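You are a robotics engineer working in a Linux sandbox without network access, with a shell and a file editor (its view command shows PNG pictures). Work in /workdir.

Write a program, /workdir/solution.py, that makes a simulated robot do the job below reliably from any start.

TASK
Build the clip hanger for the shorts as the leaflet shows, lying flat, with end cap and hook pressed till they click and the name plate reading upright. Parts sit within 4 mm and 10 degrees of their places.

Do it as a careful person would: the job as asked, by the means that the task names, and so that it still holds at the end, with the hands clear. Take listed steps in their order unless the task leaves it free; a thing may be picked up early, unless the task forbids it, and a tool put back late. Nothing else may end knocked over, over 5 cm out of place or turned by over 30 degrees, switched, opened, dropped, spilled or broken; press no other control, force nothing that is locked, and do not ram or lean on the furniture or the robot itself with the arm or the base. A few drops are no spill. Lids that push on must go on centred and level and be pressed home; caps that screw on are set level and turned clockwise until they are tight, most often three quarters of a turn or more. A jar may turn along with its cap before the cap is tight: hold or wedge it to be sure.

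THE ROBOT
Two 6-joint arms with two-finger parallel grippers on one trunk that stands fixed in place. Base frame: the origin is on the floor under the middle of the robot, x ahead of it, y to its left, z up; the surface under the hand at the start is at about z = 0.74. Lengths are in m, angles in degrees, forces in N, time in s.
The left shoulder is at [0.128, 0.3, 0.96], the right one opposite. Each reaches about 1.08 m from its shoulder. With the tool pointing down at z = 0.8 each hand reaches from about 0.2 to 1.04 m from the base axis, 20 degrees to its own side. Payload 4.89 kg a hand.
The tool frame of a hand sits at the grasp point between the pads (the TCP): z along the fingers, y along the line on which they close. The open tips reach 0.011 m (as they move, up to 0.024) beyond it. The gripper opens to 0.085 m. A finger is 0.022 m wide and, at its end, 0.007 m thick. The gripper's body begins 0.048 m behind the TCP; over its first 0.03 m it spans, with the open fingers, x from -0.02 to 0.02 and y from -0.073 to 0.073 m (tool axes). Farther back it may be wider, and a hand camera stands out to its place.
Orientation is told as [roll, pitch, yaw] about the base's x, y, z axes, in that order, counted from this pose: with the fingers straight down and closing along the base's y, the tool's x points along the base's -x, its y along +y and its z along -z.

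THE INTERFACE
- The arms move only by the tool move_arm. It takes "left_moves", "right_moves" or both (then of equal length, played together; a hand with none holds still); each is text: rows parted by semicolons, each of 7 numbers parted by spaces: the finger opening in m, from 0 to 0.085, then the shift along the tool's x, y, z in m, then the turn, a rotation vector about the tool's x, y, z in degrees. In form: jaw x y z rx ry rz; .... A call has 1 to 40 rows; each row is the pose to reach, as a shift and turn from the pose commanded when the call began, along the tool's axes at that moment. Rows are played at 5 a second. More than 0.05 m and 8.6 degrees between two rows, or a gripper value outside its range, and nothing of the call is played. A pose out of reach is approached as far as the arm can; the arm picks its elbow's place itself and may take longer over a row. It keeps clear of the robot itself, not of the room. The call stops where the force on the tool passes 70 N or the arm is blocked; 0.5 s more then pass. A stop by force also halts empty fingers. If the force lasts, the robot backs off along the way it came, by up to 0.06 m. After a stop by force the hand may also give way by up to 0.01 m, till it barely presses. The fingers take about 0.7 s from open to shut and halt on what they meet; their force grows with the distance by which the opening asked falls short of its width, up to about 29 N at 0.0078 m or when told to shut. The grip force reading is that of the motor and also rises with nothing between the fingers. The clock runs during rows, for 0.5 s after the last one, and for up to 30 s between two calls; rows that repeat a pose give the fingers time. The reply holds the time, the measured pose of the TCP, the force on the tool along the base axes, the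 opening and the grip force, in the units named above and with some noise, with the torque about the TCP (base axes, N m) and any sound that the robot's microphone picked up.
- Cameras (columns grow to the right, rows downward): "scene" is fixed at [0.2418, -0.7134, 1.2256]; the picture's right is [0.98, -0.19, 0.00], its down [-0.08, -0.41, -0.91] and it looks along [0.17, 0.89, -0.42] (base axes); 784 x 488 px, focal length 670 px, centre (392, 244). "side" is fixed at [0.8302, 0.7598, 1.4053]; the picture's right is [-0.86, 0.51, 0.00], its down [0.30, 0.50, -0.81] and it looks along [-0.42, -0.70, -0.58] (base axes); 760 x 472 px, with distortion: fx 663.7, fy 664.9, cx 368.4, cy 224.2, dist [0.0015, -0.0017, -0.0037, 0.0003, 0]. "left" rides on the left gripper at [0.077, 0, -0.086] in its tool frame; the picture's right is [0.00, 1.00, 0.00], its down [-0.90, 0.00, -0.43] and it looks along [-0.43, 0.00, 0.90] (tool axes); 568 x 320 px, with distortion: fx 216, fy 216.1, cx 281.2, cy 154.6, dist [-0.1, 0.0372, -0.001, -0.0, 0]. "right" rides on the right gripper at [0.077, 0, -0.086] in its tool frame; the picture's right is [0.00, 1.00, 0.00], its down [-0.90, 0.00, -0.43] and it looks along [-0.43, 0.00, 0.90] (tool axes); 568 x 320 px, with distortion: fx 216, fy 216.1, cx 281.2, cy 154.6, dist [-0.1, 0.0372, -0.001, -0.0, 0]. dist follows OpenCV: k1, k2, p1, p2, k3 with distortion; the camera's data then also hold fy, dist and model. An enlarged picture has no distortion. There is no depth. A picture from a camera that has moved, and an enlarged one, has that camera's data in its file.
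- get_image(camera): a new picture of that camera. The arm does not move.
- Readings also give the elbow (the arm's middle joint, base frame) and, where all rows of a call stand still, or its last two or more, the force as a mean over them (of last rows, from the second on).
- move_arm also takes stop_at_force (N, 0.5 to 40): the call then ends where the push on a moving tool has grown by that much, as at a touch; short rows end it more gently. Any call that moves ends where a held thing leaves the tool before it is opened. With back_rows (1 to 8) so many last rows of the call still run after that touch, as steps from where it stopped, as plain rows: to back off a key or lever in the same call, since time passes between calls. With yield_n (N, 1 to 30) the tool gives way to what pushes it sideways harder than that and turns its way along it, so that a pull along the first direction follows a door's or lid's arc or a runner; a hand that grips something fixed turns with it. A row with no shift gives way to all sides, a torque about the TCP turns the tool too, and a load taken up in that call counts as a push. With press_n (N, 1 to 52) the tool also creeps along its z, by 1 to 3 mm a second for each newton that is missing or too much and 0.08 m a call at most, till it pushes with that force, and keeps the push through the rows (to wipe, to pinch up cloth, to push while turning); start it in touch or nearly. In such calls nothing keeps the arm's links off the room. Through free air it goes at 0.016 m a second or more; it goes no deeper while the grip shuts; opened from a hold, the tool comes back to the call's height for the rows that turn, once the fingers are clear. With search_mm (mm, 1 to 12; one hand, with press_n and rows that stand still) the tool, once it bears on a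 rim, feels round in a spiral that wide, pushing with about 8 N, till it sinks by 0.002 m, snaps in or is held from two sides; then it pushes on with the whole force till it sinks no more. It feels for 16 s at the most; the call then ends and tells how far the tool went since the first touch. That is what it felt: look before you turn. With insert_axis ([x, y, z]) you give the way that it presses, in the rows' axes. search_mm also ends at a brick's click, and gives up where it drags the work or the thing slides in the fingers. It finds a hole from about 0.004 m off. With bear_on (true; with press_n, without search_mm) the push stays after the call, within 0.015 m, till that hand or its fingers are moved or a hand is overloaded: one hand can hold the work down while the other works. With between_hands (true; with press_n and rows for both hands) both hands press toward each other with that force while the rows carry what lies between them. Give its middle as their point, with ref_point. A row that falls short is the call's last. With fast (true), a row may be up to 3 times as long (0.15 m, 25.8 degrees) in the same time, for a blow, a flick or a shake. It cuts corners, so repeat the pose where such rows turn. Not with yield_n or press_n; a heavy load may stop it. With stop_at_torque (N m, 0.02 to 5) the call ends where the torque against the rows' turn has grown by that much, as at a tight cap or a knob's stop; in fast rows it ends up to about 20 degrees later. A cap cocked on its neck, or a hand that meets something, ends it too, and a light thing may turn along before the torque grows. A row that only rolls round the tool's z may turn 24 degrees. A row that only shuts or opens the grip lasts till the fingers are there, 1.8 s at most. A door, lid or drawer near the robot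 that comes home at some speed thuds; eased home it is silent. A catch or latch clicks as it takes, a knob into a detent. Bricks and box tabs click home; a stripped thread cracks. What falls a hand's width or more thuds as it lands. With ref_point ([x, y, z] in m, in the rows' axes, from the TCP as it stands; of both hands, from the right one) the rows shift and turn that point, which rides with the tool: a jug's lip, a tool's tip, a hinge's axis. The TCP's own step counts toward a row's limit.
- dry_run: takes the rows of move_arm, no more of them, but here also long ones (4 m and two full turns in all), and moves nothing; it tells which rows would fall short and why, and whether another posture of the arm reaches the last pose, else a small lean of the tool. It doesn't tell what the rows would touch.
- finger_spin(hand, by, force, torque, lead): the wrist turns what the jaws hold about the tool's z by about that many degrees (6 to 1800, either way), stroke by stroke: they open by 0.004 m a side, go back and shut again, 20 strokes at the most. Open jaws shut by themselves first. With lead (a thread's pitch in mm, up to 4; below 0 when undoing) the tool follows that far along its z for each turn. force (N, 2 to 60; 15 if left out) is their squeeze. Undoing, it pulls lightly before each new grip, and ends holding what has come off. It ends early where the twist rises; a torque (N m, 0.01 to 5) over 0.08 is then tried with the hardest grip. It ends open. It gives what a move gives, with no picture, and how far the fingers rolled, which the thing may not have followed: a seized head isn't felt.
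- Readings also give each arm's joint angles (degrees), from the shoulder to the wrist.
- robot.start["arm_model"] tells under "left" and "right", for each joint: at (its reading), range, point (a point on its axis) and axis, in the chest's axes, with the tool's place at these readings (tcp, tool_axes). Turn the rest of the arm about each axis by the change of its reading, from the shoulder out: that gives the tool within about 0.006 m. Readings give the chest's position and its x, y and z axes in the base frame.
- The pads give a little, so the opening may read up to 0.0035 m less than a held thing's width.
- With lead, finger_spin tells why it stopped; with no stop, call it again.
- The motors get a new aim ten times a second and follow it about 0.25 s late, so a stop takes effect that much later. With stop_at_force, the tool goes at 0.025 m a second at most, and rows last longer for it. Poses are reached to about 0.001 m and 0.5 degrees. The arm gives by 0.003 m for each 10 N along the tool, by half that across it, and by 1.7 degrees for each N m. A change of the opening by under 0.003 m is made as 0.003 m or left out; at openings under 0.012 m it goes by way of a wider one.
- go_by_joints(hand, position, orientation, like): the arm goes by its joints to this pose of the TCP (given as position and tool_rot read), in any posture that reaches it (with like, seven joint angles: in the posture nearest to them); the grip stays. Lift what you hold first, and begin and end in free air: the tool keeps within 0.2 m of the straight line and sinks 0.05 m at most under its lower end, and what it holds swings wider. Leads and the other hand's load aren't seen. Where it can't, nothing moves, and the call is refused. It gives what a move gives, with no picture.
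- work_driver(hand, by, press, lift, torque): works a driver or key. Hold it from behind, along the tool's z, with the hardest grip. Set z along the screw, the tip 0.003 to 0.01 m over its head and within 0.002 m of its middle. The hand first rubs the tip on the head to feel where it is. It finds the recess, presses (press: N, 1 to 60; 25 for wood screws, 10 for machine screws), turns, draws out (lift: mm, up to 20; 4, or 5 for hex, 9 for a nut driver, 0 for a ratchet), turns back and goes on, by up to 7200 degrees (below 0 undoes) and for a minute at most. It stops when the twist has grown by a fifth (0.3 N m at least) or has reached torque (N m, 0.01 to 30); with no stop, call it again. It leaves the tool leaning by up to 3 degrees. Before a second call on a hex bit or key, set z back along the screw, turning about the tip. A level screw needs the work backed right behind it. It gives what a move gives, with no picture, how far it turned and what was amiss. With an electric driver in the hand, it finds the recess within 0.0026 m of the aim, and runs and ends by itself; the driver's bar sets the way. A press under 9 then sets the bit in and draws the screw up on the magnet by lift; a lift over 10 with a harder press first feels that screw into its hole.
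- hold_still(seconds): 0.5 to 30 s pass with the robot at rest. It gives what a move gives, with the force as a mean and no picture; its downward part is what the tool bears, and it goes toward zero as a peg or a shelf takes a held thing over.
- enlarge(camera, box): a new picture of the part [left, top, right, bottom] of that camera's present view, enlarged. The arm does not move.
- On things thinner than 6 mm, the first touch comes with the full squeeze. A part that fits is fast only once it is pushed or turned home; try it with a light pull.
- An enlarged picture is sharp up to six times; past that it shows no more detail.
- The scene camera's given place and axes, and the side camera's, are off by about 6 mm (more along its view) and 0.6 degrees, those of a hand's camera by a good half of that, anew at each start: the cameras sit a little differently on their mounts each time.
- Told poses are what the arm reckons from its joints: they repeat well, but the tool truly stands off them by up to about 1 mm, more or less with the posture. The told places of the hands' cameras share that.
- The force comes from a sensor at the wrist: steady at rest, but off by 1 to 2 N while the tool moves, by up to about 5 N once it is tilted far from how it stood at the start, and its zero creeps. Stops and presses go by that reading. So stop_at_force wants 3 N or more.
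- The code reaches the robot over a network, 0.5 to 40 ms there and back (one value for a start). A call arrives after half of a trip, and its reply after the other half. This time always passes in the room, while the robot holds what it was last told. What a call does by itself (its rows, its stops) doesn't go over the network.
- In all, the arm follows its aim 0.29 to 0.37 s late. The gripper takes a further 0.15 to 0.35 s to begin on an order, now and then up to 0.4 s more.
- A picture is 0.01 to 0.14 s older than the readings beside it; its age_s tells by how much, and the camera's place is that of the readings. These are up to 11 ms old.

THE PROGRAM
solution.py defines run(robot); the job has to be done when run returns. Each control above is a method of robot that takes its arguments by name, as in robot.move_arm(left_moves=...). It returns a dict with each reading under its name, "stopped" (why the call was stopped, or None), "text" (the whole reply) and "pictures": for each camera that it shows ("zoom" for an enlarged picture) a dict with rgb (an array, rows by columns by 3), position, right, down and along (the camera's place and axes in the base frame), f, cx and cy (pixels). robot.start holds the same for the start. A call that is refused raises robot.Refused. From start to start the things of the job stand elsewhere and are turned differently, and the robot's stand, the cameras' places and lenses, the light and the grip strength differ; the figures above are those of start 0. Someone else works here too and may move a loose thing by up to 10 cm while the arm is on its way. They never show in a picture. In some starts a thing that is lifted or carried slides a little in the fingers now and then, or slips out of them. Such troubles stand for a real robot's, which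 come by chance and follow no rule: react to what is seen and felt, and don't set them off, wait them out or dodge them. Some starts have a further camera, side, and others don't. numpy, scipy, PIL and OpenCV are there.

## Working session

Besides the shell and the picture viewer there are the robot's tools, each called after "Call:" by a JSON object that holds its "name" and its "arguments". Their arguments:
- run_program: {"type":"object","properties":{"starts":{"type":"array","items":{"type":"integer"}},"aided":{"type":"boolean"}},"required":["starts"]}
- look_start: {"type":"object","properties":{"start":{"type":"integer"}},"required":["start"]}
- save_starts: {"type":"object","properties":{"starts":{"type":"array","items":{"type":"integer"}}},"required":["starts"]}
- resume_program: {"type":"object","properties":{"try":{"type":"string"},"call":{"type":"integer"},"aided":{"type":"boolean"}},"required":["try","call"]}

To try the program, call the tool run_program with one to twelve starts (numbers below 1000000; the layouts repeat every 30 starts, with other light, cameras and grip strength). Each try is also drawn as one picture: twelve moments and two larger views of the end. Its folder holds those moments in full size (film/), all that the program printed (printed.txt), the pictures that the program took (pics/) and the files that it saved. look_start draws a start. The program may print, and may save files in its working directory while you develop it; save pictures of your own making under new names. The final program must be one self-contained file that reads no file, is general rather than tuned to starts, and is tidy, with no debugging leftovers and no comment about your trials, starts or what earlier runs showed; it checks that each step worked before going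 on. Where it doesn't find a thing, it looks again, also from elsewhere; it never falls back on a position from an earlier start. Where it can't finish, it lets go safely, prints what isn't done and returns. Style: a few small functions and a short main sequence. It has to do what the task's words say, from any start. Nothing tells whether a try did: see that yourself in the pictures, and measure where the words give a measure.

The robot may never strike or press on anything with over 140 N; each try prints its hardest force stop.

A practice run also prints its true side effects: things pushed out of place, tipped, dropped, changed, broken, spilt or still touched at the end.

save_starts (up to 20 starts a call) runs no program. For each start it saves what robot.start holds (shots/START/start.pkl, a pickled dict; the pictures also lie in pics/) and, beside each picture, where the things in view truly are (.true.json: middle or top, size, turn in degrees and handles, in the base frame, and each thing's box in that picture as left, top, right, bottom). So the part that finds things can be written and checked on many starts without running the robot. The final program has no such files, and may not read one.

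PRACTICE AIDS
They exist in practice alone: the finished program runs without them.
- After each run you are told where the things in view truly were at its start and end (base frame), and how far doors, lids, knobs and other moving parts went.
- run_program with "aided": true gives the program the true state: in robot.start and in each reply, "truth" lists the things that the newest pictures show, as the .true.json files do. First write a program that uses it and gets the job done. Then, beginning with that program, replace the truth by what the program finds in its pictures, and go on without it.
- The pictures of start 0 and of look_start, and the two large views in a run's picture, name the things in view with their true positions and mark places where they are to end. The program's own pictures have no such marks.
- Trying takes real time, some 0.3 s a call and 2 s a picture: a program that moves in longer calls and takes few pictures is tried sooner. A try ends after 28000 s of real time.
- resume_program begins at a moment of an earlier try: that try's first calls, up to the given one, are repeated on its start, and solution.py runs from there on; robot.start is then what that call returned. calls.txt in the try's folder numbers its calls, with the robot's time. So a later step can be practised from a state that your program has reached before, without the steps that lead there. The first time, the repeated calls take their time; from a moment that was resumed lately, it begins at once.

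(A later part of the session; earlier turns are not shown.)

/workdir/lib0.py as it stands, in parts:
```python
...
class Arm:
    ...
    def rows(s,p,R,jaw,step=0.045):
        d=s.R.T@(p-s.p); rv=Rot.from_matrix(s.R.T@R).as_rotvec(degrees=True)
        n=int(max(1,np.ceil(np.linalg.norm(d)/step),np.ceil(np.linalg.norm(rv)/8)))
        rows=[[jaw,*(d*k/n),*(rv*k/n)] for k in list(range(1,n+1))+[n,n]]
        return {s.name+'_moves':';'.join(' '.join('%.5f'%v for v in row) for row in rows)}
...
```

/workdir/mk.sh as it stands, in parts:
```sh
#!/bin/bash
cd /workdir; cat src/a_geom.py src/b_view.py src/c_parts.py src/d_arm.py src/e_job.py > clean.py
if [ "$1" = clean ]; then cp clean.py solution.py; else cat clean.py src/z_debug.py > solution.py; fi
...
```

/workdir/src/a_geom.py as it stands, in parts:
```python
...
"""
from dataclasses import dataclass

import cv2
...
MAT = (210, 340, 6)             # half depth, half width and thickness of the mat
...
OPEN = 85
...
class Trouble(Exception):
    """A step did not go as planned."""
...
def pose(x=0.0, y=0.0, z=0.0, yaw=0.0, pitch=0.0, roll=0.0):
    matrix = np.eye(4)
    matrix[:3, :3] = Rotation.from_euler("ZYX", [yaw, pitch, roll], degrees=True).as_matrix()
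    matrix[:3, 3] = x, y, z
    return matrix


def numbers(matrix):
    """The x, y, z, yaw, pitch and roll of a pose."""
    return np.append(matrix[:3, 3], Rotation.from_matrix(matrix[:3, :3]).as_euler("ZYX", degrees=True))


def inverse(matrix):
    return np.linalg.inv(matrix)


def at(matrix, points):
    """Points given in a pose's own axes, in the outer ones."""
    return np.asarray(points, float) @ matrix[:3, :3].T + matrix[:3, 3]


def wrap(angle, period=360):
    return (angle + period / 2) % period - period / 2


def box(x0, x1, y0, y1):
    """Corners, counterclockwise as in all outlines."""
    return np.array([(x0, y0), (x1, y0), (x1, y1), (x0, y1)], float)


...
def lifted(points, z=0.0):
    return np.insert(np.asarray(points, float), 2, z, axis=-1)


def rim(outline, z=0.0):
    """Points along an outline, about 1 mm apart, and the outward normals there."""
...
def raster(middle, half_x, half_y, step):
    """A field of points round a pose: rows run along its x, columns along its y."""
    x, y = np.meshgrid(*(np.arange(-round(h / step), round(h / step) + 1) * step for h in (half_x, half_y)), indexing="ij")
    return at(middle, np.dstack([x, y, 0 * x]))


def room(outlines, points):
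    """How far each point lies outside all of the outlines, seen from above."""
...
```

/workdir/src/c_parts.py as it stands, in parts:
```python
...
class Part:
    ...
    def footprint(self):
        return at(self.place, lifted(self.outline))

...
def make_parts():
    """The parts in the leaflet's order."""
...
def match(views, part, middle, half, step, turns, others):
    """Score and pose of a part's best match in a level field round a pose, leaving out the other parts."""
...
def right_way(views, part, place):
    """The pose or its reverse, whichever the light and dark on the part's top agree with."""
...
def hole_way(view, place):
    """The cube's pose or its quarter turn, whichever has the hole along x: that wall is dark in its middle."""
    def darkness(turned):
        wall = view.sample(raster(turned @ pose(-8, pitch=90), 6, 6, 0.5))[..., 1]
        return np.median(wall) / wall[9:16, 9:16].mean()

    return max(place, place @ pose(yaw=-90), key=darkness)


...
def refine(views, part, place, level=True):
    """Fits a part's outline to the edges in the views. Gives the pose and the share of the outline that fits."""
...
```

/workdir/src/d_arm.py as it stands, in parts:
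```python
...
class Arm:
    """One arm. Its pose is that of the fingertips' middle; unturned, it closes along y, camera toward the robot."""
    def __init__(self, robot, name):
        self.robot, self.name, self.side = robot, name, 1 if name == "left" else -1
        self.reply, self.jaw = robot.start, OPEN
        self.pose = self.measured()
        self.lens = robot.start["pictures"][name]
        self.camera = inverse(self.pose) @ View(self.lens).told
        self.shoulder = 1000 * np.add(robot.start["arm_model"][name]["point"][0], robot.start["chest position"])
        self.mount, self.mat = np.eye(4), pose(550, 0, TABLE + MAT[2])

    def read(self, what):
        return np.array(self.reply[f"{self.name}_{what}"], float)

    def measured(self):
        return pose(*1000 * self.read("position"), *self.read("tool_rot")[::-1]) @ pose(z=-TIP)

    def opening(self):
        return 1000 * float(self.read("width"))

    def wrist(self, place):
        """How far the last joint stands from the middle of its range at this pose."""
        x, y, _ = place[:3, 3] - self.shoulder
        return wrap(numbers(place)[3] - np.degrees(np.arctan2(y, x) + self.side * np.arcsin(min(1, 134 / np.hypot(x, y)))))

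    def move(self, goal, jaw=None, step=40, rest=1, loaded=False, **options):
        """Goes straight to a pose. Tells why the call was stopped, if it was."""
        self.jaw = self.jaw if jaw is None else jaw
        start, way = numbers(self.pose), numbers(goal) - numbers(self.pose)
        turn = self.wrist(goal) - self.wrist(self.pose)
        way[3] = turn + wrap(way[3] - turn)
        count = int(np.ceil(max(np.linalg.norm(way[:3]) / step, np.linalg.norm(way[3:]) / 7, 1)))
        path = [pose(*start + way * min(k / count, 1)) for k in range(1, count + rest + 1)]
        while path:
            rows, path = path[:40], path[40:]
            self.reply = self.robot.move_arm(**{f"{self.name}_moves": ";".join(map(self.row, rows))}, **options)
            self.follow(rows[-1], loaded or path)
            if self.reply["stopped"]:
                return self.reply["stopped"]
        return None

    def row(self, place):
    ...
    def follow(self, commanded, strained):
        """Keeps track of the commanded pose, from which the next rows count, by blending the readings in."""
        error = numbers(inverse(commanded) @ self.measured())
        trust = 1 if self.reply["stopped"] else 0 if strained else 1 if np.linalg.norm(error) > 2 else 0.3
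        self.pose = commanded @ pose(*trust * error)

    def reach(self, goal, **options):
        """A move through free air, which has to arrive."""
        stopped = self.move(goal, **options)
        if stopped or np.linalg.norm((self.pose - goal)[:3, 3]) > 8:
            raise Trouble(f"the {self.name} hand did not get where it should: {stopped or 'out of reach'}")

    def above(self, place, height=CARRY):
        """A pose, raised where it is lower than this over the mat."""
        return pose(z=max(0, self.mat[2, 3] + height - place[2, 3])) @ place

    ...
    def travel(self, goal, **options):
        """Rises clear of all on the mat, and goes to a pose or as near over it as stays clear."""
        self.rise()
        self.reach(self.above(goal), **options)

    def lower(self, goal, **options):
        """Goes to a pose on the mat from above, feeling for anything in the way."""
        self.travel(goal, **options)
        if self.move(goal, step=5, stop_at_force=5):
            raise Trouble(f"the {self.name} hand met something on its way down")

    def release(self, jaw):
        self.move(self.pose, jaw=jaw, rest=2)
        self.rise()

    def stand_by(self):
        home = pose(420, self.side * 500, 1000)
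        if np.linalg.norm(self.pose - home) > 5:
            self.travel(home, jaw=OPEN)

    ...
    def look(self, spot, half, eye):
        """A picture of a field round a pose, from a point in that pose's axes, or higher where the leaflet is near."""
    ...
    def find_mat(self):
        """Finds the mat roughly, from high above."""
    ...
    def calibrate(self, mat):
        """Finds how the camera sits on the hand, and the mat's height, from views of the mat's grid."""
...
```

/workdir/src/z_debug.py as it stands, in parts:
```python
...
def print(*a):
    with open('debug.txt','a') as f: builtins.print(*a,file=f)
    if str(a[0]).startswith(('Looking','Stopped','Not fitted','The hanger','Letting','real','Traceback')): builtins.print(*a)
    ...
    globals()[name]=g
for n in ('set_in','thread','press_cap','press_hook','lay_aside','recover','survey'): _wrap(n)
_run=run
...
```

```bash
cd /workdir && python3 - <<'EOF'
def sub(f,a,b):
    s=open(f).read(); assert s.count(a)==1,(f,a,s.count(a)); open(f,'w').write(s.replace(a,b))
A,B,C,D,E=['src/'+x for x in ('a_geom.py','b_view.py','c_parts.py','d_arm.py','e_job.py')]
sub(A,'from dataclasses import dataclass\n','from contextlib import suppress\nfrom dataclasses import dataclass\n')
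sub(C,'raster(turned @ pose(-8, pitch=90)','raster(turned @ pose(8, pitch=90)')
sub(C,'max(place, place @ pose(yaw=-90), key=darkness)','max(place, place @ pose(yaw=90), key=darkness)')
sub(D,'''        self.reply, self.jaw = robot.start, OPEN
''','''        self.reply, self.jaw = robot.start, OPEN
        self.held, self.origin = 0, None        # the width of its load, and the pose at which it took it
''')
sub(D,'''            self.follow(rows[-1], loaded or path)
''','''            self.follow(rows[-1], loaded or path)
            if self.opening() < self.held - 2.5:
                self.held = 0
                raise Trouble(f"the {self.name} hand lost its load")
''')
sub(D,'''    def release(self, jaw):
        self.move(self.pose, jaw=jaw, rest=2)
        self.rise()
''','''    def grasp(self, hand, width):
        self.lower(hand, jaw=width + (10 if width > 10 else 16))
        self.move(hand, jaw=0, rest=3)
        if abs(self.opening() - width) > 2.5:
            self.release()
            raise Trouble(f"the {self.name} hand missed its grip")
        self.held = self.opening()

    def release(self):
        self.held = 0
        self.move(self.pose, jaw=min(OPEN, self.opening() + 10), rest=2)
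        self.rise()

    def put_down(self, hand):
        """Lowers the load to about this pose of the hand, till it bears on something, and lets go."""
        self.move(pose(z=-0.5) @ hand, step=3, stop_at_force=4)
        self.release()

    def withdraw(self):
        """Puts any load back where it came from, and takes the hand off the work."""
        if self.held:
            with suppress(Trouble):
                self.lower(pose(z=8) @ self.origin)
                self.put_down(self.origin)
        if self.held:
            self.release()
        self.stand_by()
''')
EOF
cat > src/e_job.py <<'EOF'

# ---------------------------------------------------------------- the work place

class Bench:
    """The two arms, and what they know of the parts."""

    def __init__(self, robot):
        self.left, self.right = Arm(robot, "left"), Arm(robot, "right")
        self.troubles = Trouble, robot.Refused
        self.parts = make_parts()
        self.frame = self.parts[0]
        self.frame.seated = True
        self.rests = []         # outlines of the blocks under the rod and the hook

    def named(self, name):
        return next(part for part in self.parts if part.name == name)

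    def loose(self):
        return [part for part in self.parts if not part.seated]

    def others(self, part):
        return [other for other in self.parts if other is not part and other.place is not None]

    def obstacles(self, part):
        return [other.footprint() for other in self.others(part)] + self.rests * (part.colour != "metal")

    def seat(self, part):
        return self.frame.place @ part.seat

    def zone(self, part):
        return at(self.frame.place, lifted(part.zone))

    def settle(self, part, place):
        """Notes where a part is; what is built in goes with the frame."""
        part.place = place
        for other in self.parts[1:] if part is self.frame else ():
            if other.seated:
                other.place = self.seat(other)

    def alone(self, arm):
        """Gives an arm the whole mat to itself."""
        (self.left if arm is self.right else self.right).stand_by()
        return arm

    def nearer(self, part):
        return self.alone(self.left if part.place[1, 3] > self.right.mat[1, 3] + 80 else self.right)

    def clear(self):
        """Takes both hands off the work, an empty one first."""
        for arm in sorted((self.left, self.right), key=lambda arm: arm.held):
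            with suppress(*self.troubles):
                arm.withdraw()


def survey(bench, shift):
    """Looks over the whole mat for the frame and all that is not built in."""
    arm = bench.alone(bench.right)
    views = [arm.look(arm.mat @ pose(x + shift, y - shift), (135, 280), (-60, 0, 330))
             for x, y in ((-115, 190), (115, 190), (115, -190), (-115, -190))]
    for part in bench.loose():
        part.place = None
    for part in [bench.frame, *sorted(bench.loose(), key=lambda part: -np.ptp(part.outline))]:
        field = arm.mat @ pose(-10, 0, part.rise)
        bench.settle(part, match(views, part, field, (270, 460), 2, part.turns(4), bench.others(part))[1])
    right, left = bench.named("right clip"), bench.named("left clip")
    if not right.seated and not left.seated and right.place[1, 3] > left.place[1, 3]:
        right.place, left.place = left.place, right.place
    if not bench.rests:
        bench.rests = [at(bench.named(name).place, lifted(box(x - 8, x + 8, -half, half)))
                       for name, x, half in (("rod", 90, 14), ("rod", -100, 14), ("hook", -45, 13), ("hook", 31, 33))]


def find(bench, arm, part):
    """Measures a part from close by. Wire, which may lie on its rests or off them, is seen from two sides."""
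    rise = part.seat[2, 3] + bench.frame.rise if part.seated else part.rise
    spot = pose(*part.place[:2, 3], arm.mat[2, 3] + rise)
    half = abs(part.footprint() - spot[:3, 3]).max(axis=0)[:2] + 22
    height = max(150, half[0] / 0.38, half[1] / 1.05)
    sides = (0.3, -0.3) if part.colour == "metal" else (0,)
    views = [arm.look(spot, half, height * (part.place[:3, 1] * side + [0, 0, 1])) for side in sides]
    large = np.ptp(part.outline) > 100
    turns = numbers(part.place)[3] + np.arange(-10, 10.1, 1) if large else part.turns(1.5)
    score, place = match(views, part, spot, half, 1 if large else 0.5, turns, bench.others(part))
    place, share = refine(views, part, place)
    if part.colour == "metal":
        leaning, better = refine(views, part, place, level=False)
        if abs(at(leaning, lifted(part.outline))[:, 2] - spot[2, 3]).max() > 2.5:
            place, share = leaning, better
    if score < 0.35 or share < 0.5:
        raise Trouble(f"the {part.name} is not where it was")
    if part.name == "cube":
        place = max((place @ pose(yaw=yaw) for yaw in (0, 90, 180, 270)),
                    key=lambda turned: room(bench.obstacles(part), at(turned, [(20, 8, 0), (8, 20, 0)])).min())
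        place = hole_way(arm.look(spot, half, place[:3, :3] @ [70, 70, 150]), place)
    bench.settle(part, right_way(views, part, place))


def check(bench, arm, part, slack):
    """Makes sure by a picture that a part lies in its seat; else it counts as loose again."""
    part.place, part.seated = bench.seat(part), True
    try:
        find(bench, arm, part)
        x, y, _, yaw = numbers(inverse(bench.seat(part)) @ part.place)[:4]
        if np.hypot(x, y) + abs(np.radians(wrap(yaw, part.period))) * abs(part.outline).max() > slack:
            raise Trouble(f"the {part.name} is off its place")
    except bench.troubles:
        part.seated = False
        raise


# ---------------------------------------------------------------- handling

def best_grip(bench, arm, part, goal, shifts=(0,)):
    """The hand's pose in a part's axes that leaves the fingers and the wrist most room, and how much that is."""
    fingers = np.array([(x, side * (part.width / 2 + y), 0) for x in range(-11, 12, 2) for y in (4, 10, 16) for side in (-1, 1)])
    grips = [pose(shift) @ part.grip @ pose(yaw=flip) for shift in shifts for flip in (0, 180)]
    gaps = room(bench.obstacles(part), np.array([at(part.place @ grip, fingers) for grip in grips])).min(axis=1)
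    merits = [min(3, gap, *((170 - abs(arm.wrist(place @ grip))) / 10 for place in (part.place, goal))) for grip, gap in zip(grips, gaps)]
    return grips[np.argmax(merits)], max(merits)


def take(arm, part, grip):
    """Grips a part where it was last seen. Gives the hand's pose in the part's axes."""
    arm.origin = arm.above(part.place @ grip, 1.5)
    arm.grasp(arm.origin, part.width)
    x, _, z = at(inverse(arm.origin), arm.measured()[:3, 3])
    return inverse(part.place) @ arm.origin @ pose(x, 0, z)


def fetch(bench, arm, part):
    """Takes a part as it has to be held for its seat, first laying it elsewhere where that can't be done."""
    find(bench, arm, part)
    if best_grip(bench, arm, part, bench.seat(part))[1] <= 0:
        lay_aside(bench, arm, part)
        find(bench, arm, part)
    return take(arm, part, best_grip(bench, arm, part, bench.seat(part))[0])


def free_spot(bench, arm, part):
    """The nearest pose on the mat at which a part and the fingers round it are in the way of nothing."""
    spots = raster(arm.mat @ pose(z=part.rise), MAT[0] - 50, MAT[1] - 40, 10).reshape(-1, 3)
    half = abs(part.outline).max(axis=0) + [0, 20]
    taken = bench.obstacles(part) + [bench.zone(other) for other in bench.loose()]
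    gaps = room(taken, spots[:, None] + raster(pose(yaw=90), *half, 5).reshape(-1, 3)).min(axis=1)
    return pose(*spots[np.argmax(50 * np.minimum(gaps, 15) - np.linalg.norm(spots - part.place[:3, 3], axis=1))], 90)


def lay_aside(bench, arm, part):
    spot = free_spot(bench, arm, part)
    shifts = sorted(np.linspace(-0.6, 0.6, 7) * abs(part.outline).max() - part.grip[0, 3], key=abs)
    grip = take(arm, part, best_grip(bench, arm, part, spot, shifts)[0])
    arm.lower(pose(z=8) @ spot @ grip)
    arm.put_down(spot @ grip)
    bench.settle(part, spot)


def make_room(bench, part):
    """Lays aside the loose parts that are in the way of fitting this one."""
    for other in bench.loose():
        if other is not part and room([bench.zone(part)], at(other.place, rim(other.outline)[0])).min() == 0:
            arm = bench.nearer(other)
            find(bench, arm, other)
            lay_aside(bench, arm, other)


def pattern(**steps):
    """Nudges that try no change of pose, then steps either way in two of its numbers."""
    counts = sorted(((a, b) for a in range(-2, 3) for b in range(-2, 3) if a * a + b * b <= 5), key=np.linalg.norm)
    return [pose(**{name: step * n for (name, step), n in zip(steps.items(), count)}) for count in counts]


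def feel_in(arm, start, goal, nudges):
    """Moves the load from one pose of the hand to another; where it meets an edge, backs off and tries beside it."""
    way = (goal - start)[:3, 3] / np.linalg.norm((goal - start)[:3, 3])
    for nudge in nudges:
        short = max(0, (goal - arm.pose)[:3, 3] @ way)
        arm.reach(pose(*-short * way) @ goal @ nudge)
        if not arm.move(goal @ nudge, step=5, stop_at_force=5):
            return nudge
        arm.reach(pose(*-3 * way) @ arm.pose)
    arm.reach(start, step=10)
    raise Trouble("the part does not go in")


def press(arm, start, goal):
    """Feels the load onto its hole or pin, and presses it on till it clicks."""
    way = (goal - start)[:3, 3] / np.linalg.norm((goal - start)[:3, 3])
    goal = goal @ feel_in(arm, start, pose(*-5 * way) @ goal, pattern(y=1.5, z=1.5))
    for depth in range(-2, 36, 2):
        stopped = arm.move(pose(*depth * way) @ goal, step=2, loaded=True)
        if "snap" in arm.reply.get("heard", ""):
            return arm.move(pose(*2 * way) @ goal, step=2, loaded=True)
        if stopped or abs(arm.read("force") @ way) > 32:
            break
    arm.move(start, step=2, loaded=True)
    raise Trouble("the part did not click")


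# ---------------------------------------------------------------- the leaflet's steps

def set_in(bench, part):
    """Sets the sleeve, a clip, the cube or the name plate down in its seat."""
    arm = bench.nearer(part)
    find(bench, arm, bench.frame)
    hand = bench.seat(part) @ fetch(bench, arm, part)
    arm.travel(pose(z=15) @ hand, rest=2)
    early = 1.5 if part.seat[2, 3] else 7
    arm.put_down(hand @ feel_in(arm, arm.pose, pose(z=early) @ hand, pattern(x=0.8, y=0.8)))
    check(bench, arm, part, 1.6)


def thread(bench, rod):
    """Slides the rod in from the right while the left hand holds the frame down: by its middle, then by its head."""
    arm, helper = bench.alone(bench.right), bench.left
    find(bench, arm, bench.frame)
    for part in bench.parts[1:4]:
        check(bench, arm, part, 2.2)
    middle, head = fetch(bench, arm, rod), pose(-163.5, 0, -5.5)
    outside, halfway, nearly, home = (bench.seat(rod) @ pose(x) for x in (-325, -121, -4, 2))
    arm.travel(outside @ middle)
    helper.lower(bench.frame.place @ pose(-20, 144, 11), jaw=0, rest=3)
    helper.move(helper.pose, press_n=12, bear_on=True, rest=5)
    arm.lower(outside @ middle, rest=2)
    feel_in(arm, outside @ middle, halfway @ middle, pattern(yaw=0.5, pitch=0.5))
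    arm.release()
    arm.grasp(halfway @ head, 14)
    try:
        nudge = feel_in(arm, halfway @ head, nearly @ head, pattern(yaw=0.35, pitch=0.35))
    except Trouble:
        arm.release()
        arm.grasp(halfway @ middle, rod.width)
        arm.reach(outside @ middle, step=10)
        raise
    arm.move(home @ head @ nudge, step=2, stop_at_force=4)
    rod.seated = True
    arm.release()
    helper.rise()


def press_cap(bench, cap):
    """Presses the end cap on while the right fingers stand behind the rod's head."""
    arm, helper = bench.alone(bench.left), bench.right
    find(bench, arm, bench.frame)
    grip = fetch(bench, arm, cap)
    start = bench.seat(cap) @ pose(17) @ grip
    arm.travel(start)
    helper.lower(bench.frame.place @ pose(-40, -189, -5.5, 90), jaw=0, rest=3)
    helper.move(bench.frame.place @ pose(-40, -183, -5.5, 90), step=2, stop_at_force=5)
    arm.lower(start, rest=2)
    press(arm, start, bench.seat(cap) @ grip)
    cap.seated = True
    arm.release()
    helper.reach(helper.pose @ pose(-3))
    helper.rise()


def press_hook(bench, hook):
    """Presses the hook in through the cube while the right fingers back the frame from inside."""
    arm, helper = bench.alone(bench.left), bench.right
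    find(bench, arm, bench.frame)
    check(bench, arm, bench.named("cube"), 2.2)
    grip = fetch(bench, arm, hook)
    start = bench.seat(hook) @ pose(37) @ grip
    arm.travel(start)
    helper.lower(bench.frame.place @ pose(-7, 0, -0.5, pitch=-30), jaw=35)
    helper.move(bench.frame.place @ pose(-2.5, 0, -0.5, pitch=-30), step=2, stop_at_force=5)
    arm.lower(start, rest=2)
    press(arm, start, bench.seat(hook) @ grip)
    hook.seated = True
    arm.release()
    helper.reach(bench.frame.place @ pose(-6, 0, -0.5, pitch=-30))
    helper.rise()


def build(bench):
    """Fits part after part. After trouble it puts back what it holds, looks again and goes on from what it sees."""
    steps = {"rod": thread, "end cap": press_cap, "hook": press_hook}
    failures = []
    while bench.loose() and failures.count(bench.loose()[0]) < 6:
        try:
            survey(bench, 25 * (len(failures) % 3))
            for part in bench.loose():
                make_room(bench, part)
                steps.get(part.name, set_in)(bench, part)
        except bench.troubles as trouble:
            print(f"Looking again: {trouble}")
            failures += bench.loose()[:1]
            bench.clear()


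def run(robot):
    bench = Bench(robot)
    try:
        mat = bench.alone(bench.right).find_mat()
        for arm in (bench.left, bench.right):
            bench.alone(arm).calibrate(mat)
        build(bench)
    except bench.troubles as trouble:
        print(f"Stopped: {trouble}")
    bench.clear()
    missing = ", ".join(part.name for part in bench.loose())
    print(f"Not fitted: {missing}" if missing else "The hanger is built.")
EOF
sed -i "s/'lay_aside','recover','survey'/'lay_aside','survey'/" src/z_debug.py && ./mk.sh && python3 -m pyflakes clean.py
```

```text
812 clean.py
python3.13: No module named pyflakes
```

Call:
{"name": "run_program", "arguments": {"starts": [1,2,7,8,9,10,11,12,13,14,15,16], "aided": true}}

```text
start 1: the program ran to its end; ended at 427 s after 242 calls; force stops 0; side effects: none; picture: runs/021_start1/film.png
truly, at the start (base frame, m): waistband clip middle [0.433, 0.311, 0.754], turned -167.0 degrees; waistband clip middle [0.389, -0.377, 0.752], turned -42.0 degrees; non-slip sleeve middle [0.367, 0.01, 0.754], turned 176.0 degrees; hanger rod middle [0.312, -0.039, 0.759], turned -180.0 degrees; size cube middle [0.46, -0.26, 0.754], turned -90.0 degrees; name plate middle [0.539, -0.333, 0.752], turned 133.0 degrees; rod end cap middle [0.372, 0.23, 0.753], turned 90.0 degrees; swivel hook middle [0.584, 0.22, 0.756], turned -90.0 degrees; wooden hanger frame middle [0.49, -0.02, 0.754], turned -90.0 degrees; green project board middle [0.482, -0.02, 0.75], turned -90.0 degrees; clip hanger leaflet middle [0.815, 0.003, 0.873], turned -89.0 degrees
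truly, at the end (base frame, m): waistband clip middle [0.437, 0.1, 0.754], turned -90.0 degrees; waistband clip middle [0.437, -0.144, 0.754], turned -90.0 degrees; non-slip sleeve middle [0.447, -0.022, 0.754], turned -8.0 degrees; hanger rod middle [0.448, -0.025, 0.753], turned -180.0 degrees; size cube middle [0.546, -0.022, 0.754], turned 90.0 degrees; name plate middle [0.509, -0.022, 0.763], turned -90.0 degrees; rod end cap middle [0.448, 0.141, 0.753], turned 0.0 degrees; swivel hook middle [0.579, -0.023, 0.754], turned -90.0 degrees
The hanger is built.
real 780 moves 192 pics 49

start 2: the program ran to its end; ended at 649 s after 385 calls; force stops 0; side effects: none; picture: runs/021_start2/film.png
truly, at the start (base frame, m): waistband clip middle [0.305, 0.305, 0.754], turned -8.0 degrees; waistband clip middle [0.659, -0.159, 0.754], turned -40.0 degrees; non-slip sleeve middle [0.367, 0.06, 0.754], turned 176.0 degrees; hanger rod middle [0.312, 0.01, 0.759], turned -180.0 degrees; size cube middle [0.46, -0.21, 0.754], turned -90.0 degrees; name plate middle [0.476, -0.159, 0.752], turned 9.0 degrees; rod end cap middle [0.372, 0.28, 0.753], turned 90.0 degrees; swivel hook middle [0.584, 0.27, 0.756], turned -90.0 degrees; wooden hanger frame middle [0.49, 0.03, 0.754], turned -90.0 degrees; green project board middle [0.482, 0.03, 0.75], turned -90.0 degrees; clip hanger leaflet middle [0.812, 0.032, 0.873], turned -90.0 degrees
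truly, at the end (base frame, m): waistband clip middle [0.438, 0.153, 0.754], turned -91.0 degrees; waistband clip middle [0.435, -0.091, 0.754], turned -91.0 degrees; non-slip sleeve middle [0.446, 0.031, 0.754], turned -8.0 degrees; hanger rod middle [0.447, 0.028, 0.753], turned 179.0 degrees; size cube middle [0.546, 0.03, 0.754], turned 89.0 degrees; name plate middle [0.508, 0.03, 0.763], turned -91.0 degrees; rod end cap middle [0.449, 0.194, 0.753], turned 179.0 degrees; swivel hook middle [0.579, 0.029, 0.754], turned -91.0 degrees
Looking again: the part does not go in
Looking again: the sleeve is off its place
The hanger is built.
real 1361 moves 315 pics 69

start 7: the program ran to its end; ended at 328 s after 142 calls; force stops 0; side effects: none; picture: runs/021_start7/film.png
truly, at the start (base frame, m): waistband clip middle [0.54, 0.152, 0.754], turned 136.0 degrees; waistband clip middle [0.269, -0.271, 0.754], turned -5.0 degrees; non-slip sleeve middle [0.317, 0.06, 0.754], turned -177.0 degrees; hanger rod middle [0.262, 0.01, 0.759], turned -180.0 degrees; size cube middle [0.41, -0.21, 0.754], turned -90.0 degrees; name plate middle [0.352, -0.168, 0.752], turned 95.0 degrees; rod end cap middle [0.322, 0.28, 0.753], turned 90.0 degrees; swivel hook middle [0.534, 0.27, 0.756], turned -90.0 degrees; wooden hanger frame middle [0.44, 0.03, 0.754], turned -90.0 degrees; clip hanger leaflet middle [0.767, 0.038, 0.873], turned -90.0 degrees; green project board middle [0.432, 0.03, 0.75], turned -90.0 degrees
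truly, at the end (base frame, m): waistband clip middle [0.54, 0.152, 0.754], turned 136.0 degrees; waistband clip middle [0.269, -0.271, 0.754], turned -5.0 degrees; non-slip sleeve middle [0.4, 0.031, 0.754], turned -175.0 degrees; hanger rod middle [0.262, 0.011, 0.759], turned -180.0 degrees; size cube middle [0.41, -0.21, 0.754], turned -90.0 degrees; name plate middle [0.352, -0.168, 0.752], turned 95.0 degrees; rod end cap middle [0.322, 0.28, 0.753], turned 90.0 degrees; swivel hook middle [0.534, 0.27, 0.756], turned -90.0 degrees
Looking again: the sleeve is not where it was
Looking again: the right hand did not get where it should: out of reach
Looking again: the right hand did not get where it should: out of reach
Looking again: the right hand did not get where it should: out of reach
Looking again: the right hand did not get where it should: out of reach
Looking again: the right hand did not get where it should: out of reach
Looking again: the right hand did not get where it should: out of reach
Not fitted: right clip, left clip, rod, end cap, cube, hook, name plate
real 550 moves 84 pics 58

start 8: the program ran to its end; ended at 541 s after 290 calls; force stops 0; side effects: none; picture: runs/021_start8/film.png
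truly, at the start (base frame, m): waistband clip middle [0.321, 0.245, 0.754], turned 78.0 degrees; waistband clip middle [0.518, -0.263, 0.754], turned 106.0 degrees; non-slip sleeve middle [0.367, 0.06, 0.754], turned -179.0 degrees; hanger rod middle [0.312, 0.01, 0.759], turned -180.0 degrees; size cube middle [0.46, -0.21, 0.754], turned -90.0 degrees; name plate middle [0.643, -0.174, 0.752], turned 15.0 degrees; rod end cap middle [0.372, 0.28, 0.753], turned 90.0 degrees; swivel hook middle [0.584, 0.27, 0.756], turned -90.0 degrees; clip hanger leaflet middle [0.813, 0.061, 0.873], turned -89.0 degrees; wooden hanger frame middle [0.49, 0.03, 0.754], turned -90.0 degrees; green project board middle [0.482, 0.03, 0.75], turned -90.0 degrees
truly, at the end (base frame, m): waistband clip middle [0.439, 0.15, 0.754], turned -90.0 degrees; waistband clip middle [0.438, -0.095, 0.754], turned -90.0 degrees; non-slip sleeve middle [0.449, 0.028, 0.754], turned -11.0 degrees; hanger rod middle [0.449, 0.027, 0.753], turned -180.0 degrees; size cube middle [0.548, 0.029, 0.754], turned -90.0 degrees; name plate middle [0.51, 0.029, 0.763], turned -90.0 degrees; rod end cap middle [0.449, 0.193, 0.753], turned 180.0 degrees; swivel hook middle [0.58, 0.029, 0.754], turned -90.0 degrees
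Looking again: the right hand lost its load
Looking again: the end cap is not where it was
The hanger is built.
real 1009 moves 227 pics 61

start 9: the program ran to its end; ended at 446 s after 257 calls; force stops 0; side effects: none; picture: runs/021_start9/film.png
truly, at the start (base frame, m): waistband clip middle [0.55, 0.283, 0.754], turned -57.0 degrees; waistband clip middle [0.547, -0.007, 0.754], turned -38.0 degrees; non-slip sleeve middle [0.317, 0.01, 0.754], turned 168.0 degrees; hanger rod middle [0.262, -0.04, 0.759], turned -180.0 degrees; size cube middle [0.41, -0.26, 0.754], turned -90.0 degrees; name plate middle [0.344, -0.24, 0.752], turned -121.0 degrees; rod end cap middle [0.322, 0.23, 0.753], turned 90.0 degrees; swivel hook middle [0.534, 0.22, 0.756], turned -90.0 degrees; clip hanger leaflet middle [0.761, -0.087, 0.873], turned -90.0 degrees; wooden hanger frame middle [0.44, -0.02, 0.754], turned -90.0 degrees; green project board middle [0.432, -0.02, 0.75], turned -90.0 degrees
truly, at the end (base frame, m): waistband clip middle [0.388, 0.099, 0.754], turned -90.0 degrees; waistband clip middle [0.389, -0.145, 0.754], turned -90.0 degrees; non-slip sleeve middle [0.398, -0.023, 0.754], turned -6.0 degrees; hanger rod middle [0.399, -0.026, 0.753], turned -180.0 degrees; size cube middle [0.498, -0.023, 0.754], turned 89.0 degrees; name plate middle [0.461, -0.023, 0.763], turned -90.0 degrees; rod end cap middle [0.399, 0.14, 0.753], turned 0.0 degrees; swivel hook middle [0.531, -0.023, 0.754], turned -90.0 degrees
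Looking again: the sleeve is not where it was
The hanger is built.
real 816 moves 201 pics 55

start 10: the program ran to its end; ended at 591 s after 318 calls; force stops 0; side effects: none; picture: runs/021_start10/film.png
truly, at the start (base frame, m): waistband clip middle [0.374, 0.336, 0.752], turned -35.0 degrees; waistband clip middle [0.469, -0.204, 0.754], turned -94.0 degrees; non-slip sleeve middle [0.367, 0.01, 0.754], turned 177.0 degrees; hanger rod middle [0.312, -0.04, 0.759], turned -180.0 degrees; size cube middle [0.46, -0.26, 0.754], turned -90.0 degrees; name plate middle [0.552, -0.232, 0.752], turned -123.0 degrees; rod end cap middle [0.372, 0.23, 0.753], turned 90.0 degrees; swivel hook middle [0.584, 0.22, 0.756], turned -90.0 degrees; wooden hanger frame middle [0.49, -0.02, 0.754], turned -90.0 degrees; green project board middle [0.482, -0.02, 0.75], turned -90.0 degrees; clip hanger leaflet middle [0.823, -0.036, 0.873], turned -89.0 degrees
truly, at the end (base frame, m): waistband clip middle [0.441, 0.099, 0.754], turned -90.0 degrees; waistband clip middle [0.44, -0.145, 0.754], turned -92.0 degrees; non-slip sleeve middle [0.45, -0.023, 0.754], turned -144.0 degrees; hanger rod middle [0.45, -0.025, 0.753], turned 180.0 degrees; size cube middle [0.55, -0.023, 0.754], turned 0.0 degrees; name plate middle [0.552, -0.232, 0.752], turned -123.0 degrees; rod end cap middle [0.451, 0.141, 0.753], turned 155.0 degrees; swivel hook middle [0.585, 0.219, 0.756], turned -90.0 degrees
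Looking again: the right hand missed its grip
Looking again: the cube is off its place
Looking again: the right hand met something on its way down
Looking again: the right hand met something on its way down
Looking again: the cube is off its place
Looking again: the right hand met something on its way down
Looking again: the right hand met something on its way down
Not fitted: cube, hook, name plate
real 1055 moves 234 pics 84

start 11: the program ran to its end; ended at 496 s after 279 calls; force stops 0; side effects: none; picture: runs/021_start11/film.png
truly, at the start (base frame, m): waistband clip middle [0.382, 0.187, 0.754], turned 4.0 degrees; waistband clip middle [0.55, -0.209, 0.754], turned 134.0 degrees; non-slip sleeve middle [0.317, 0.01, 0.754], turned 179.0 degrees; hanger rod middle [0.262, -0.039, 0.759], turned -180.0 degrees; size cube middle [0.41, -0.26, 0.754], turned -90.0 degrees; name plate middle [0.36, -0.274, 0.752], turned 155.0 degrees; rod end cap middle [0.322, 0.23, 0.753], turned 90.0 degrees; swivel hook middle [0.534, 0.22, 0.756], turned -90.0 degrees; clip hanger leaflet middle [0.762, 0.039, 0.873], turned -92.0 degrees
truly, at the end (base frame, m): waistband clip middle [0.387, 0.1, 0.754], turned -90.0 degrees; waistband clip middle [0.388, -0.144, 0.754], turned -90.0 degrees; non-slip sleeve middle [0.397, -0.022, 0.754], turned -7.0 degrees; hanger rod middle [0.398, -0.025, 0.753], turned -180.0 degrees; size cube middle [0.497, -0.022, 0.754], turned 90.0 degrees; name plate middle [0.459, -0.022, 0.763], turned -90.0 degrees; rod end cap middle [0.398, 0.141, 0.753], turned 0.0 degrees; swivel hook middle [0.53, -0.022, 0.754], turned -90.0 degrees
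The hanger is built.
real 942 moves 228 pics 50

start 12: the program ran to its end; ended at 454 s after 258 calls; force stops 0; side effects: none; picture: runs/021_start12/film.png
truly, at the start (base frame, m): waistband clip middle [0.532, 0.301, 0.754], turned -91.0 degrees; waistband clip middle [0.642, -0.346, 0.754], turned 26.0 degrees; non-slip sleeve middle [0.417, 0.01, 0.754], turned 178.0 degrees; hanger rod middle [0.362, -0.039, 0.759], turned -180.0 degrees; size cube middle [0.51, -0.26, 0.754], turned -90.0 degrees; name plate middle [0.421, -0.158, 0.752], turned 169.0 degrees; rod end cap middle [0.422, 0.23, 0.753], turned 90.0 degrees; swivel hook middle [0.634, 0.22, 0.756], turned -90.0 degrees; wooden hanger frame middle [0.54, -0.02, 0.754], turned -90.0 degrees; green project board middle [0.532, -0.02, 0.75], turned -90.0 degrees; clip hanger leaflet middle [0.86, -0.086, 0.873], turned -88.0 degrees
truly, at the end (base frame, m): waistband clip middle [0.487, 0.1, 0.754], turned -90.0 degrees; waistband clip middle [0.487, -0.145, 0.754], turned -90.0 degrees; non-slip sleeve middle [0.497, -0.023, 0.754], turned -4.0 degrees; hanger rod middle [0.498, -0.024, 0.753], turned -180.0 degrees; size cube middle [0.596, -0.021, 0.754], turned -90.0 degrees; name plate middle [0.56, -0.022, 0.763], turned -90.0 degrees; rod end cap middle [0.497, 0.142, 0.753], turned 148.0 degrees; swivel hook middle [0.629, -0.022, 0.754], turned -90.0 degrees
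The hanger is built.
real 852 moves 208 pics 49

start 13: the program ran to its end; ended at 1154 s after 709 calls; force stops 0; side effects: none; picture: runs/021_start13/film.png
truly, at the start (base frame, m): waistband clip middle [0.436, 0.291, 0.754], turned 58.0 degrees; waistband clip middle [0.644, -0.189, 0.754], turned -21.0 degrees; non-slip sleeve middle [0.367, 0.01, 0.754], turned 175.0 degrees; hanger rod middle [0.312, -0.04, 0.759], turned -180.0 degrees; size cube middle [0.46, -0.26, 0.754], turned -90.0 degrees; name plate middle [0.465, -0.301, 0.752], turned 46.0 degrees; rod end cap middle [0.372, 0.23, 0.753], turned 90.0 degrees; swivel hook middle [0.584, 0.22, 0.756], turned -90.0 degrees; wooden hanger frame middle [0.49, -0.02, 0.754], turned -90.0 degrees; green project board middle [0.482, -0.02, 0.75], turned -90.0 degrees; clip hanger leaflet middle [0.818, -0.034, 0.873], turned -85.0 degrees
truly, at the end (base frame, m): waistband clip middle [0.427, 0.077, 0.754], turned -87.0 degrees; waistband clip middle [0.433, -0.168, 0.754], turned -94.0 degrees; non-slip sleeve middle [0.438, -0.047, 0.762], turned 88.0 degrees; hanger rod middle [0.313, -0.033, 0.759], turned 180.0 degrees; size cube middle [0.37, -0.263, 0.754], turned -180.0 degrees; name plate middle [0.53, -0.304, 0.752], turned 90.0 degrees; rod end cap middle [0.372, 0.228, 0.753], turned 90.0 degrees; swivel hook middle [0.585, 0.219, 0.756], turned -90.0 degrees
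Looking again: the left hand lost its load
Looking again: the right hand lost its load
Looking again: the part does not go in
Looking again: the sleeve is off its place
Looking again: the sleeve is off its place
Looking again: the left clip is off its place
Looking again: the left hand lost its load
Looking again: the part does not go in
Looking again: the sleeve is off its place
Looking again: the part does not go in
Looking again: the sleeve is off its place
Looking again: the sleeve is off its place
Not fitted: sleeve, rod, end cap, cube, hook, name plate
real 2206 moves 590 pics 116

start 14: the program ran to its end; ended at 507 s after 278 calls; force stops 0; side effects: none; picture: runs/021_start14/film.png
truly, at the start (base frame, m): waistband clip middle [0.365, 0.301, 0.754], turned 176.0 degrees; waistband clip middle [0.488, -0.326, 0.754], turned 74.0 degrees; non-slip sleeve middle [0.417, 0.01, 0.754], turned 179.0 degrees; hanger rod middle [0.362, -0.04, 0.759], turned -180.0 degrees; size cube middle [0.51, -0.26, 0.754], turned -90.0 degrees; name plate middle [0.68, -0.282, 0.752], turned 99.0 degrees; rod end cap middle [0.422, 0.23, 0.753], turned 90.0 degrees; swivel hook middle [0.634, 0.22, 0.756], turned -90.0 degrees; wooden hanger frame middle [0.54, -0.02, 0.754], turned -90.0 degrees; green project board middle [0.532, -0.02, 0.75], turned -90.0 degrees; clip hanger leaflet middle [0.863, 0.01, 0.873], turned -92.0 degrees
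truly, at the end (base frame, m): waistband clip middle [0.491, 0.102, 0.754], turned -91.0 degrees; waistband clip middle [0.489, -0.143, 0.754], turned -91.0 degrees; non-slip sleeve middle [0.499, -0.021, 0.754], turned -11.0 degrees; hanger rod middle [0.5, -0.024, 0.753], turned -180.0 degrees; size cube middle [0.597, -0.022, 0.754], turned -90.0 degrees; name plate middle [0.56, -0.022, 0.763], turned -90.0 degrees; rod end cap middle [0.5, 0.142, 0.753], turned 0.0 degrees; swivel hook middle [0.63, -0.022, 0.754], turned -90.0 degrees
Looking again: the right clip is off its place
The hanger is built.
real 969 moves 221 pics 56

start 15: the program ran to its end; ended at 115 s after 53 calls; force stops 0; side effects: none; picture: runs/021_start15/film.png
truly, at the start (base frame, m): waistband clip middle [0.777, 0.271, 0.754], turned 175.0 degrees; waistband clip middle [0.666, -0.352, 0.754], turned -76.0 degrees; non-slip sleeve middle [0.567, -0.04, 0.754], turned 180.0 degrees; hanger rod middle [0.512, -0.09, 0.759], turned -180.0 degrees; size cube middle [0.66, -0.31, 0.754], turned -90.0 degrees; name plate middle [0.593, -0.352, 0.752], turned 132.0 degrees; rod end cap middle [0.572, 0.18, 0.753], turned 90.0 degrees; swivel hook middle [0.784, 0.17, 0.756], turned -90.0 degrees; wooden hanger frame middle [0.69, -0.07, 0.754], turned -90.0 degrees; green project board middle [0.682, -0.07, 0.75], turned -90.0 degrees; clip hanger leaflet middle [1.022, -0.073, 0.873], turned -90.0 degrees
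truly, at the end (base frame, m): waistband clip middle [0.777, 0.271, 0.754], turned 175.0 degrees; waistband clip middle [0.666, -0.352, 0.754], turned -76.0 degrees; non-slip sleeve middle [0.567, -0.04, 0.754], turned 180.0 degrees; hanger rod middle [0.512, -0.09, 0.759], turned -180.0 degrees; size cube middle [0.66, -0.31, 0.754], turned -90.0 degrees; name plate middle [0.593, -0.352, 0.752], turned 132.0 degrees; rod end cap middle [0.572, 0.18, 0.753], turned 90.0 degrees; swivel hook middle [0.784, 0.17, 0.756], turned -90.0 degrees
Looking again: the right hand did not get where it should: out of reach
Looking again: the right hand did not get where it should: out of reach
Looking again: the right hand did not get where it should: out of reach
Looking again: the right hand did not get where it should: out of reach
Looking again: the right hand did not get where it should: out of reach
Looking again: the right hand did not get where it should: out of reach
Not fitted: sleeve, right clip, left clip, rod, end cap, cube, hook, name plate
real 152 moves 34 pics 19

start 16: the program ran to its end; ended at 452 s after 274 calls; force stops 0; side effects: none; picture: runs/021_start16/film.png
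truly, at the start (base frame, m): waistband clip middle [0.584, 0.242, 0.754], turned 39.0 degrees; waistband clip middle [0.355, -0.344, 0.754], turned 60.0 degrees; non-slip sleeve middle [0.317, -0.04, 0.754], turned 177.0 degrees; hanger rod middle [0.262, -0.09, 0.759], turned -180.0 degrees; size cube middle [0.41, -0.31, 0.754], turned -90.0 degrees; name plate middle [0.551, -0.25, 0.752], turned 53.0 degrees; rod end cap middle [0.322, 0.18, 0.753], turned 90.0 degrees; swivel hook middle [0.534, 0.17, 0.756], turned -90.0 degrees; wooden hanger frame middle [0.44, -0.07, 0.754], turned -90.0 degrees; green project board middle [0.432, -0.07, 0.75], turned -90.0 degrees; clip hanger leaflet middle [0.759, -0.049, 0.873], turned -92.0 degrees
truly, at the end (base frame, m): waistband clip middle [0.388, 0.05, 0.754], turned -90.0 degrees; waistband clip middle [0.388, -0.194, 0.754], turned -90.0 degrees; non-slip sleeve middle [0.398, -0.072, 0.754], turned -9.0 degrees; hanger rod middle [0.398, -0.075, 0.753], turned -180.0 degrees; size cube middle [0.497, -0.072, 0.754], turned -90.0 degrees; name plate middle [0.459, -0.073, 0.763], turned -90.0 degrees; rod end cap middle [0.398, 0.091, 0.753], turned 180.0 degrees; swivel hook middle [0.53, -0.073, 0.754], turned -90.0 degrees; blue denim shorts middle [0.467, 0.82, 0.745], its own corners (two of the hem, then the upper outer ends) [[0.705, 1.136, 0.753], [0.704, 0.504, 0.748], [0.226, 0.622, 0.747], [0.226, 1.015, 0.757]], the middle of its top edge [0.225, 0.82, 0.744], 100% lying open
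The hanger is built.
real 899 moves 224 pics 49
```

```bash
cd /workdir; cut -c1-200 runs/021_start7/debug.txt | head -60; cut -c1-200 runs/021_start15/debug.txt | head; grep -n -i "short\|reach" runs/021_start15/calls.txt | head
```

```text
left mount [-0.91, 0.59, -0.25, -0.28, 0.36, -0.21] mat [432.0, 22.0, 745.28, 0.03, 0.0, 0.0]
right mount [-1.97, -1.05, 1.83, 0.16, 0.66, -0.02] mat [432.0, 22.0, 746.77, 0.1, 0.0, 0.0]
survey  t=47/31
   survey frame 0.94 [440.   28.    0.1]
   survey rod 0.82 [262.   11.7  90.1]
   survey sleeve 0.93 [315.9  57.8  90.1]
   survey hook 0.81 [531.6 270.2   0.1]
   survey right clip 0.96 [ 537.8  152.2 -134.9]
   survey left clip 0.94 [ 268.5 -268.3   82.6]
   survey name plate 0.68 [ 350.3 -168.1   99.1]
   survey end cap 0.71 [321.6 277.8 112.6]
   survey cube 0.79 [ 408.4 -210.    90.1]
set_in sleeve t=61/31
  find frame (right) pic 17 sc 0.89 [439.6  29.4 754.8   0.1  -0.   -0. ] 0.90 | true [440.  30. 754.] yaw -90.0 tilt 90 z [746. 762.] | seat err 
  find sleeve (right) pic 18 sc 0.00 [314.9  42.8 754.8  97.1   0.    0. ] 0.00 | true [371.  -4. 754.] yaw 3.0 tilt 90 z [746. 762.] | seat err 
Looking again: the sleeve is not where it was
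survey  t=83/31
   survey frame 0.85 [440.   28.    0.1]
   survey rod 0.81 [262.   11.7  90.1]
   survey sleeve 0.95 [372.1 -10.1  92.1]
   survey hook 0.80 [531.6 270.2   0.1]
   survey right clip 0.95 [ 537.8  150.2 -134.9]
   survey left clip 0.92 [ 268.5 -268.3   82.6]
   survey name plate 0.66 [ 350.3 -168.1   99.1]
   survey end cap 0.72 [321.6 279.8 112.6]
   survey cube 0.78 [ 406.4 -210.    90.1]
set_in sleeve t=95/31
  find frame (right) pic 23 sc 0.87 [439.3  29.8 754.8   0.2  -0.   -0. ] 0.87 | true [440.  30. 754.] yaw -90.0 tilt 90 z [746. 762.] | seat err 
  find sleeve (right) pic 24 sc 0.93 [374.3 -10.8 754.8  93.3  -0.    0. ] 0.98 | true [375. -10. 754.] yaw -13.0 tilt 90 z [746. 762.] | seat err 
      t114 right [374.3 -10.8 749.8  93.3  -0.    0. ] err [ 0.15 -0.42  0.13  0.17 -0.1  -0.  ] F [ 0.8 -1.1  0.7] w 25.6  
      t116 right [374.3 -10.8 749.8  93.3  -0.    0. ] err [ 0.15 -0.42  0.13 -0.33 -0.1  -0.  ] F [-0.4 -0.3 -0.1] w 15.6  
      t121 right [399.3  29.9 756.9  90.2   0.   -0. ] err [-0.1   0.12  0.4   0.01  0.1   0.  ] F [-0.5 -1.1  0.3] w 15.6  
      t123 right [399.3  29.9 749.4  90.2   0.   -0. ] err [ 0.44 -0.38  0.7   0.01 -0.    0.  ] F [ 0.6 -1.5  0.3] w 15.6  stopped in row 4 (right hand): the force on the tool changed by as muc
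  find sleeve (right) pic 25 sc 0.94 [399.6  30.1 754.8  90.4  -0.    0. ] 1.00 | true [400.  31. 754.] yaw -175.0 tilt 90 z [746. 762.] | seat err [ 0.4 -0.2  0.2]
set_in right clip t=129/31
  find frame (right) pic 26 sc 0.85 [439.4  29.1 754.8   0.1  -0.   -0. ] 0.96 | true [440.  30. 754.] yaw -90.0 tilt 90 z [746. 762.] | seat err 
  find right clip (right) pic 27 sc 0.97 [ 268.9 -271.1  754.8   85.2   -0.    -0. ] 0.97 | true [ 269. -271.  754.] yaw -5.0 tilt 0 z [746. 762.] | seat err 
Looking again: the right hand did not get where it should: out of reach
survey  t=142/31
   survey frame 0.79 [438.   28.    0.1]
   survey rod 0.83 [262.   11.7  90.1]
   survey hook 0.81 [531.6 270.2   0.1]
   survey right clip 0.94 [ 537.8  150.2 -134.9]
   survey left clip 0.93 [ 268.5 -270.3   82.6]
   survey name plate 0.65 [ 350.3 -168.1   99.1]
   survey end cap 0.76 [321.6 279.8  67.6]
   survey cube 0.80 [ 408.4 -210.    90.1]
set_in right clip t=154/31
  find frame (right) pic 32 sc 0.89 [439.6  29.6 754.8   0.2  -0.   -0. ] 0.89 | true [440.  30. 754.] yaw -90.0 tilt 90 z [746. 762.] | seat err 
  find right clip (right) pic 33 sc 0.97 [ 269.1 -271.2  754.8   85.2   -0.    -0. ] 0.97 | true [ 269. -271.  754.] yaw -5.0 tilt 0 z [746. 762.] | seat err 
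Looking again: the right hand did not get where it should: out of reach
survey  t=180/31
   survey frame 0.95 [440.   30.    0.1]
   survey rod 0.83 [262.   11.7  90.1]
   survey hook 0.80 [531.6 270.2   0.1]
   survey right clip 0.97 [ 537.8  152.2 -134.9]
   survey left clip 0.94 [ 268.5 -268.3   82.6]
   survey name plate 0.65 [ 350.3 -168.1   99.1]
   survey end cap 0.73 [321.6 277.8 112.6]
   survey cube 0.75 [ 408.4 -210.    90.1]
left mount [-2.7, -3.98, -9.55, -0.05, -0.14, 0.0] mat [676.0, -68.0, 745.58, 0.12, 0.0, 0.0]
right mount [-1.92, 0.53, 2.73, -0.04, 0.03, -0.21] mat [676.0, -68.0, 746.82, 0.12, 0.0, 0.0]
survey  t=48/32
Looking again: the right hand did not get where it should: out of reach
survey  t=60/32
Looking again: the right hand did not get where it should: out of reach
survey  t=71/32
Looking again: the right hand did not get where it should: out of reach
survey  t=82/32
Looking again: the right hand did not get where it should: out of reach
```

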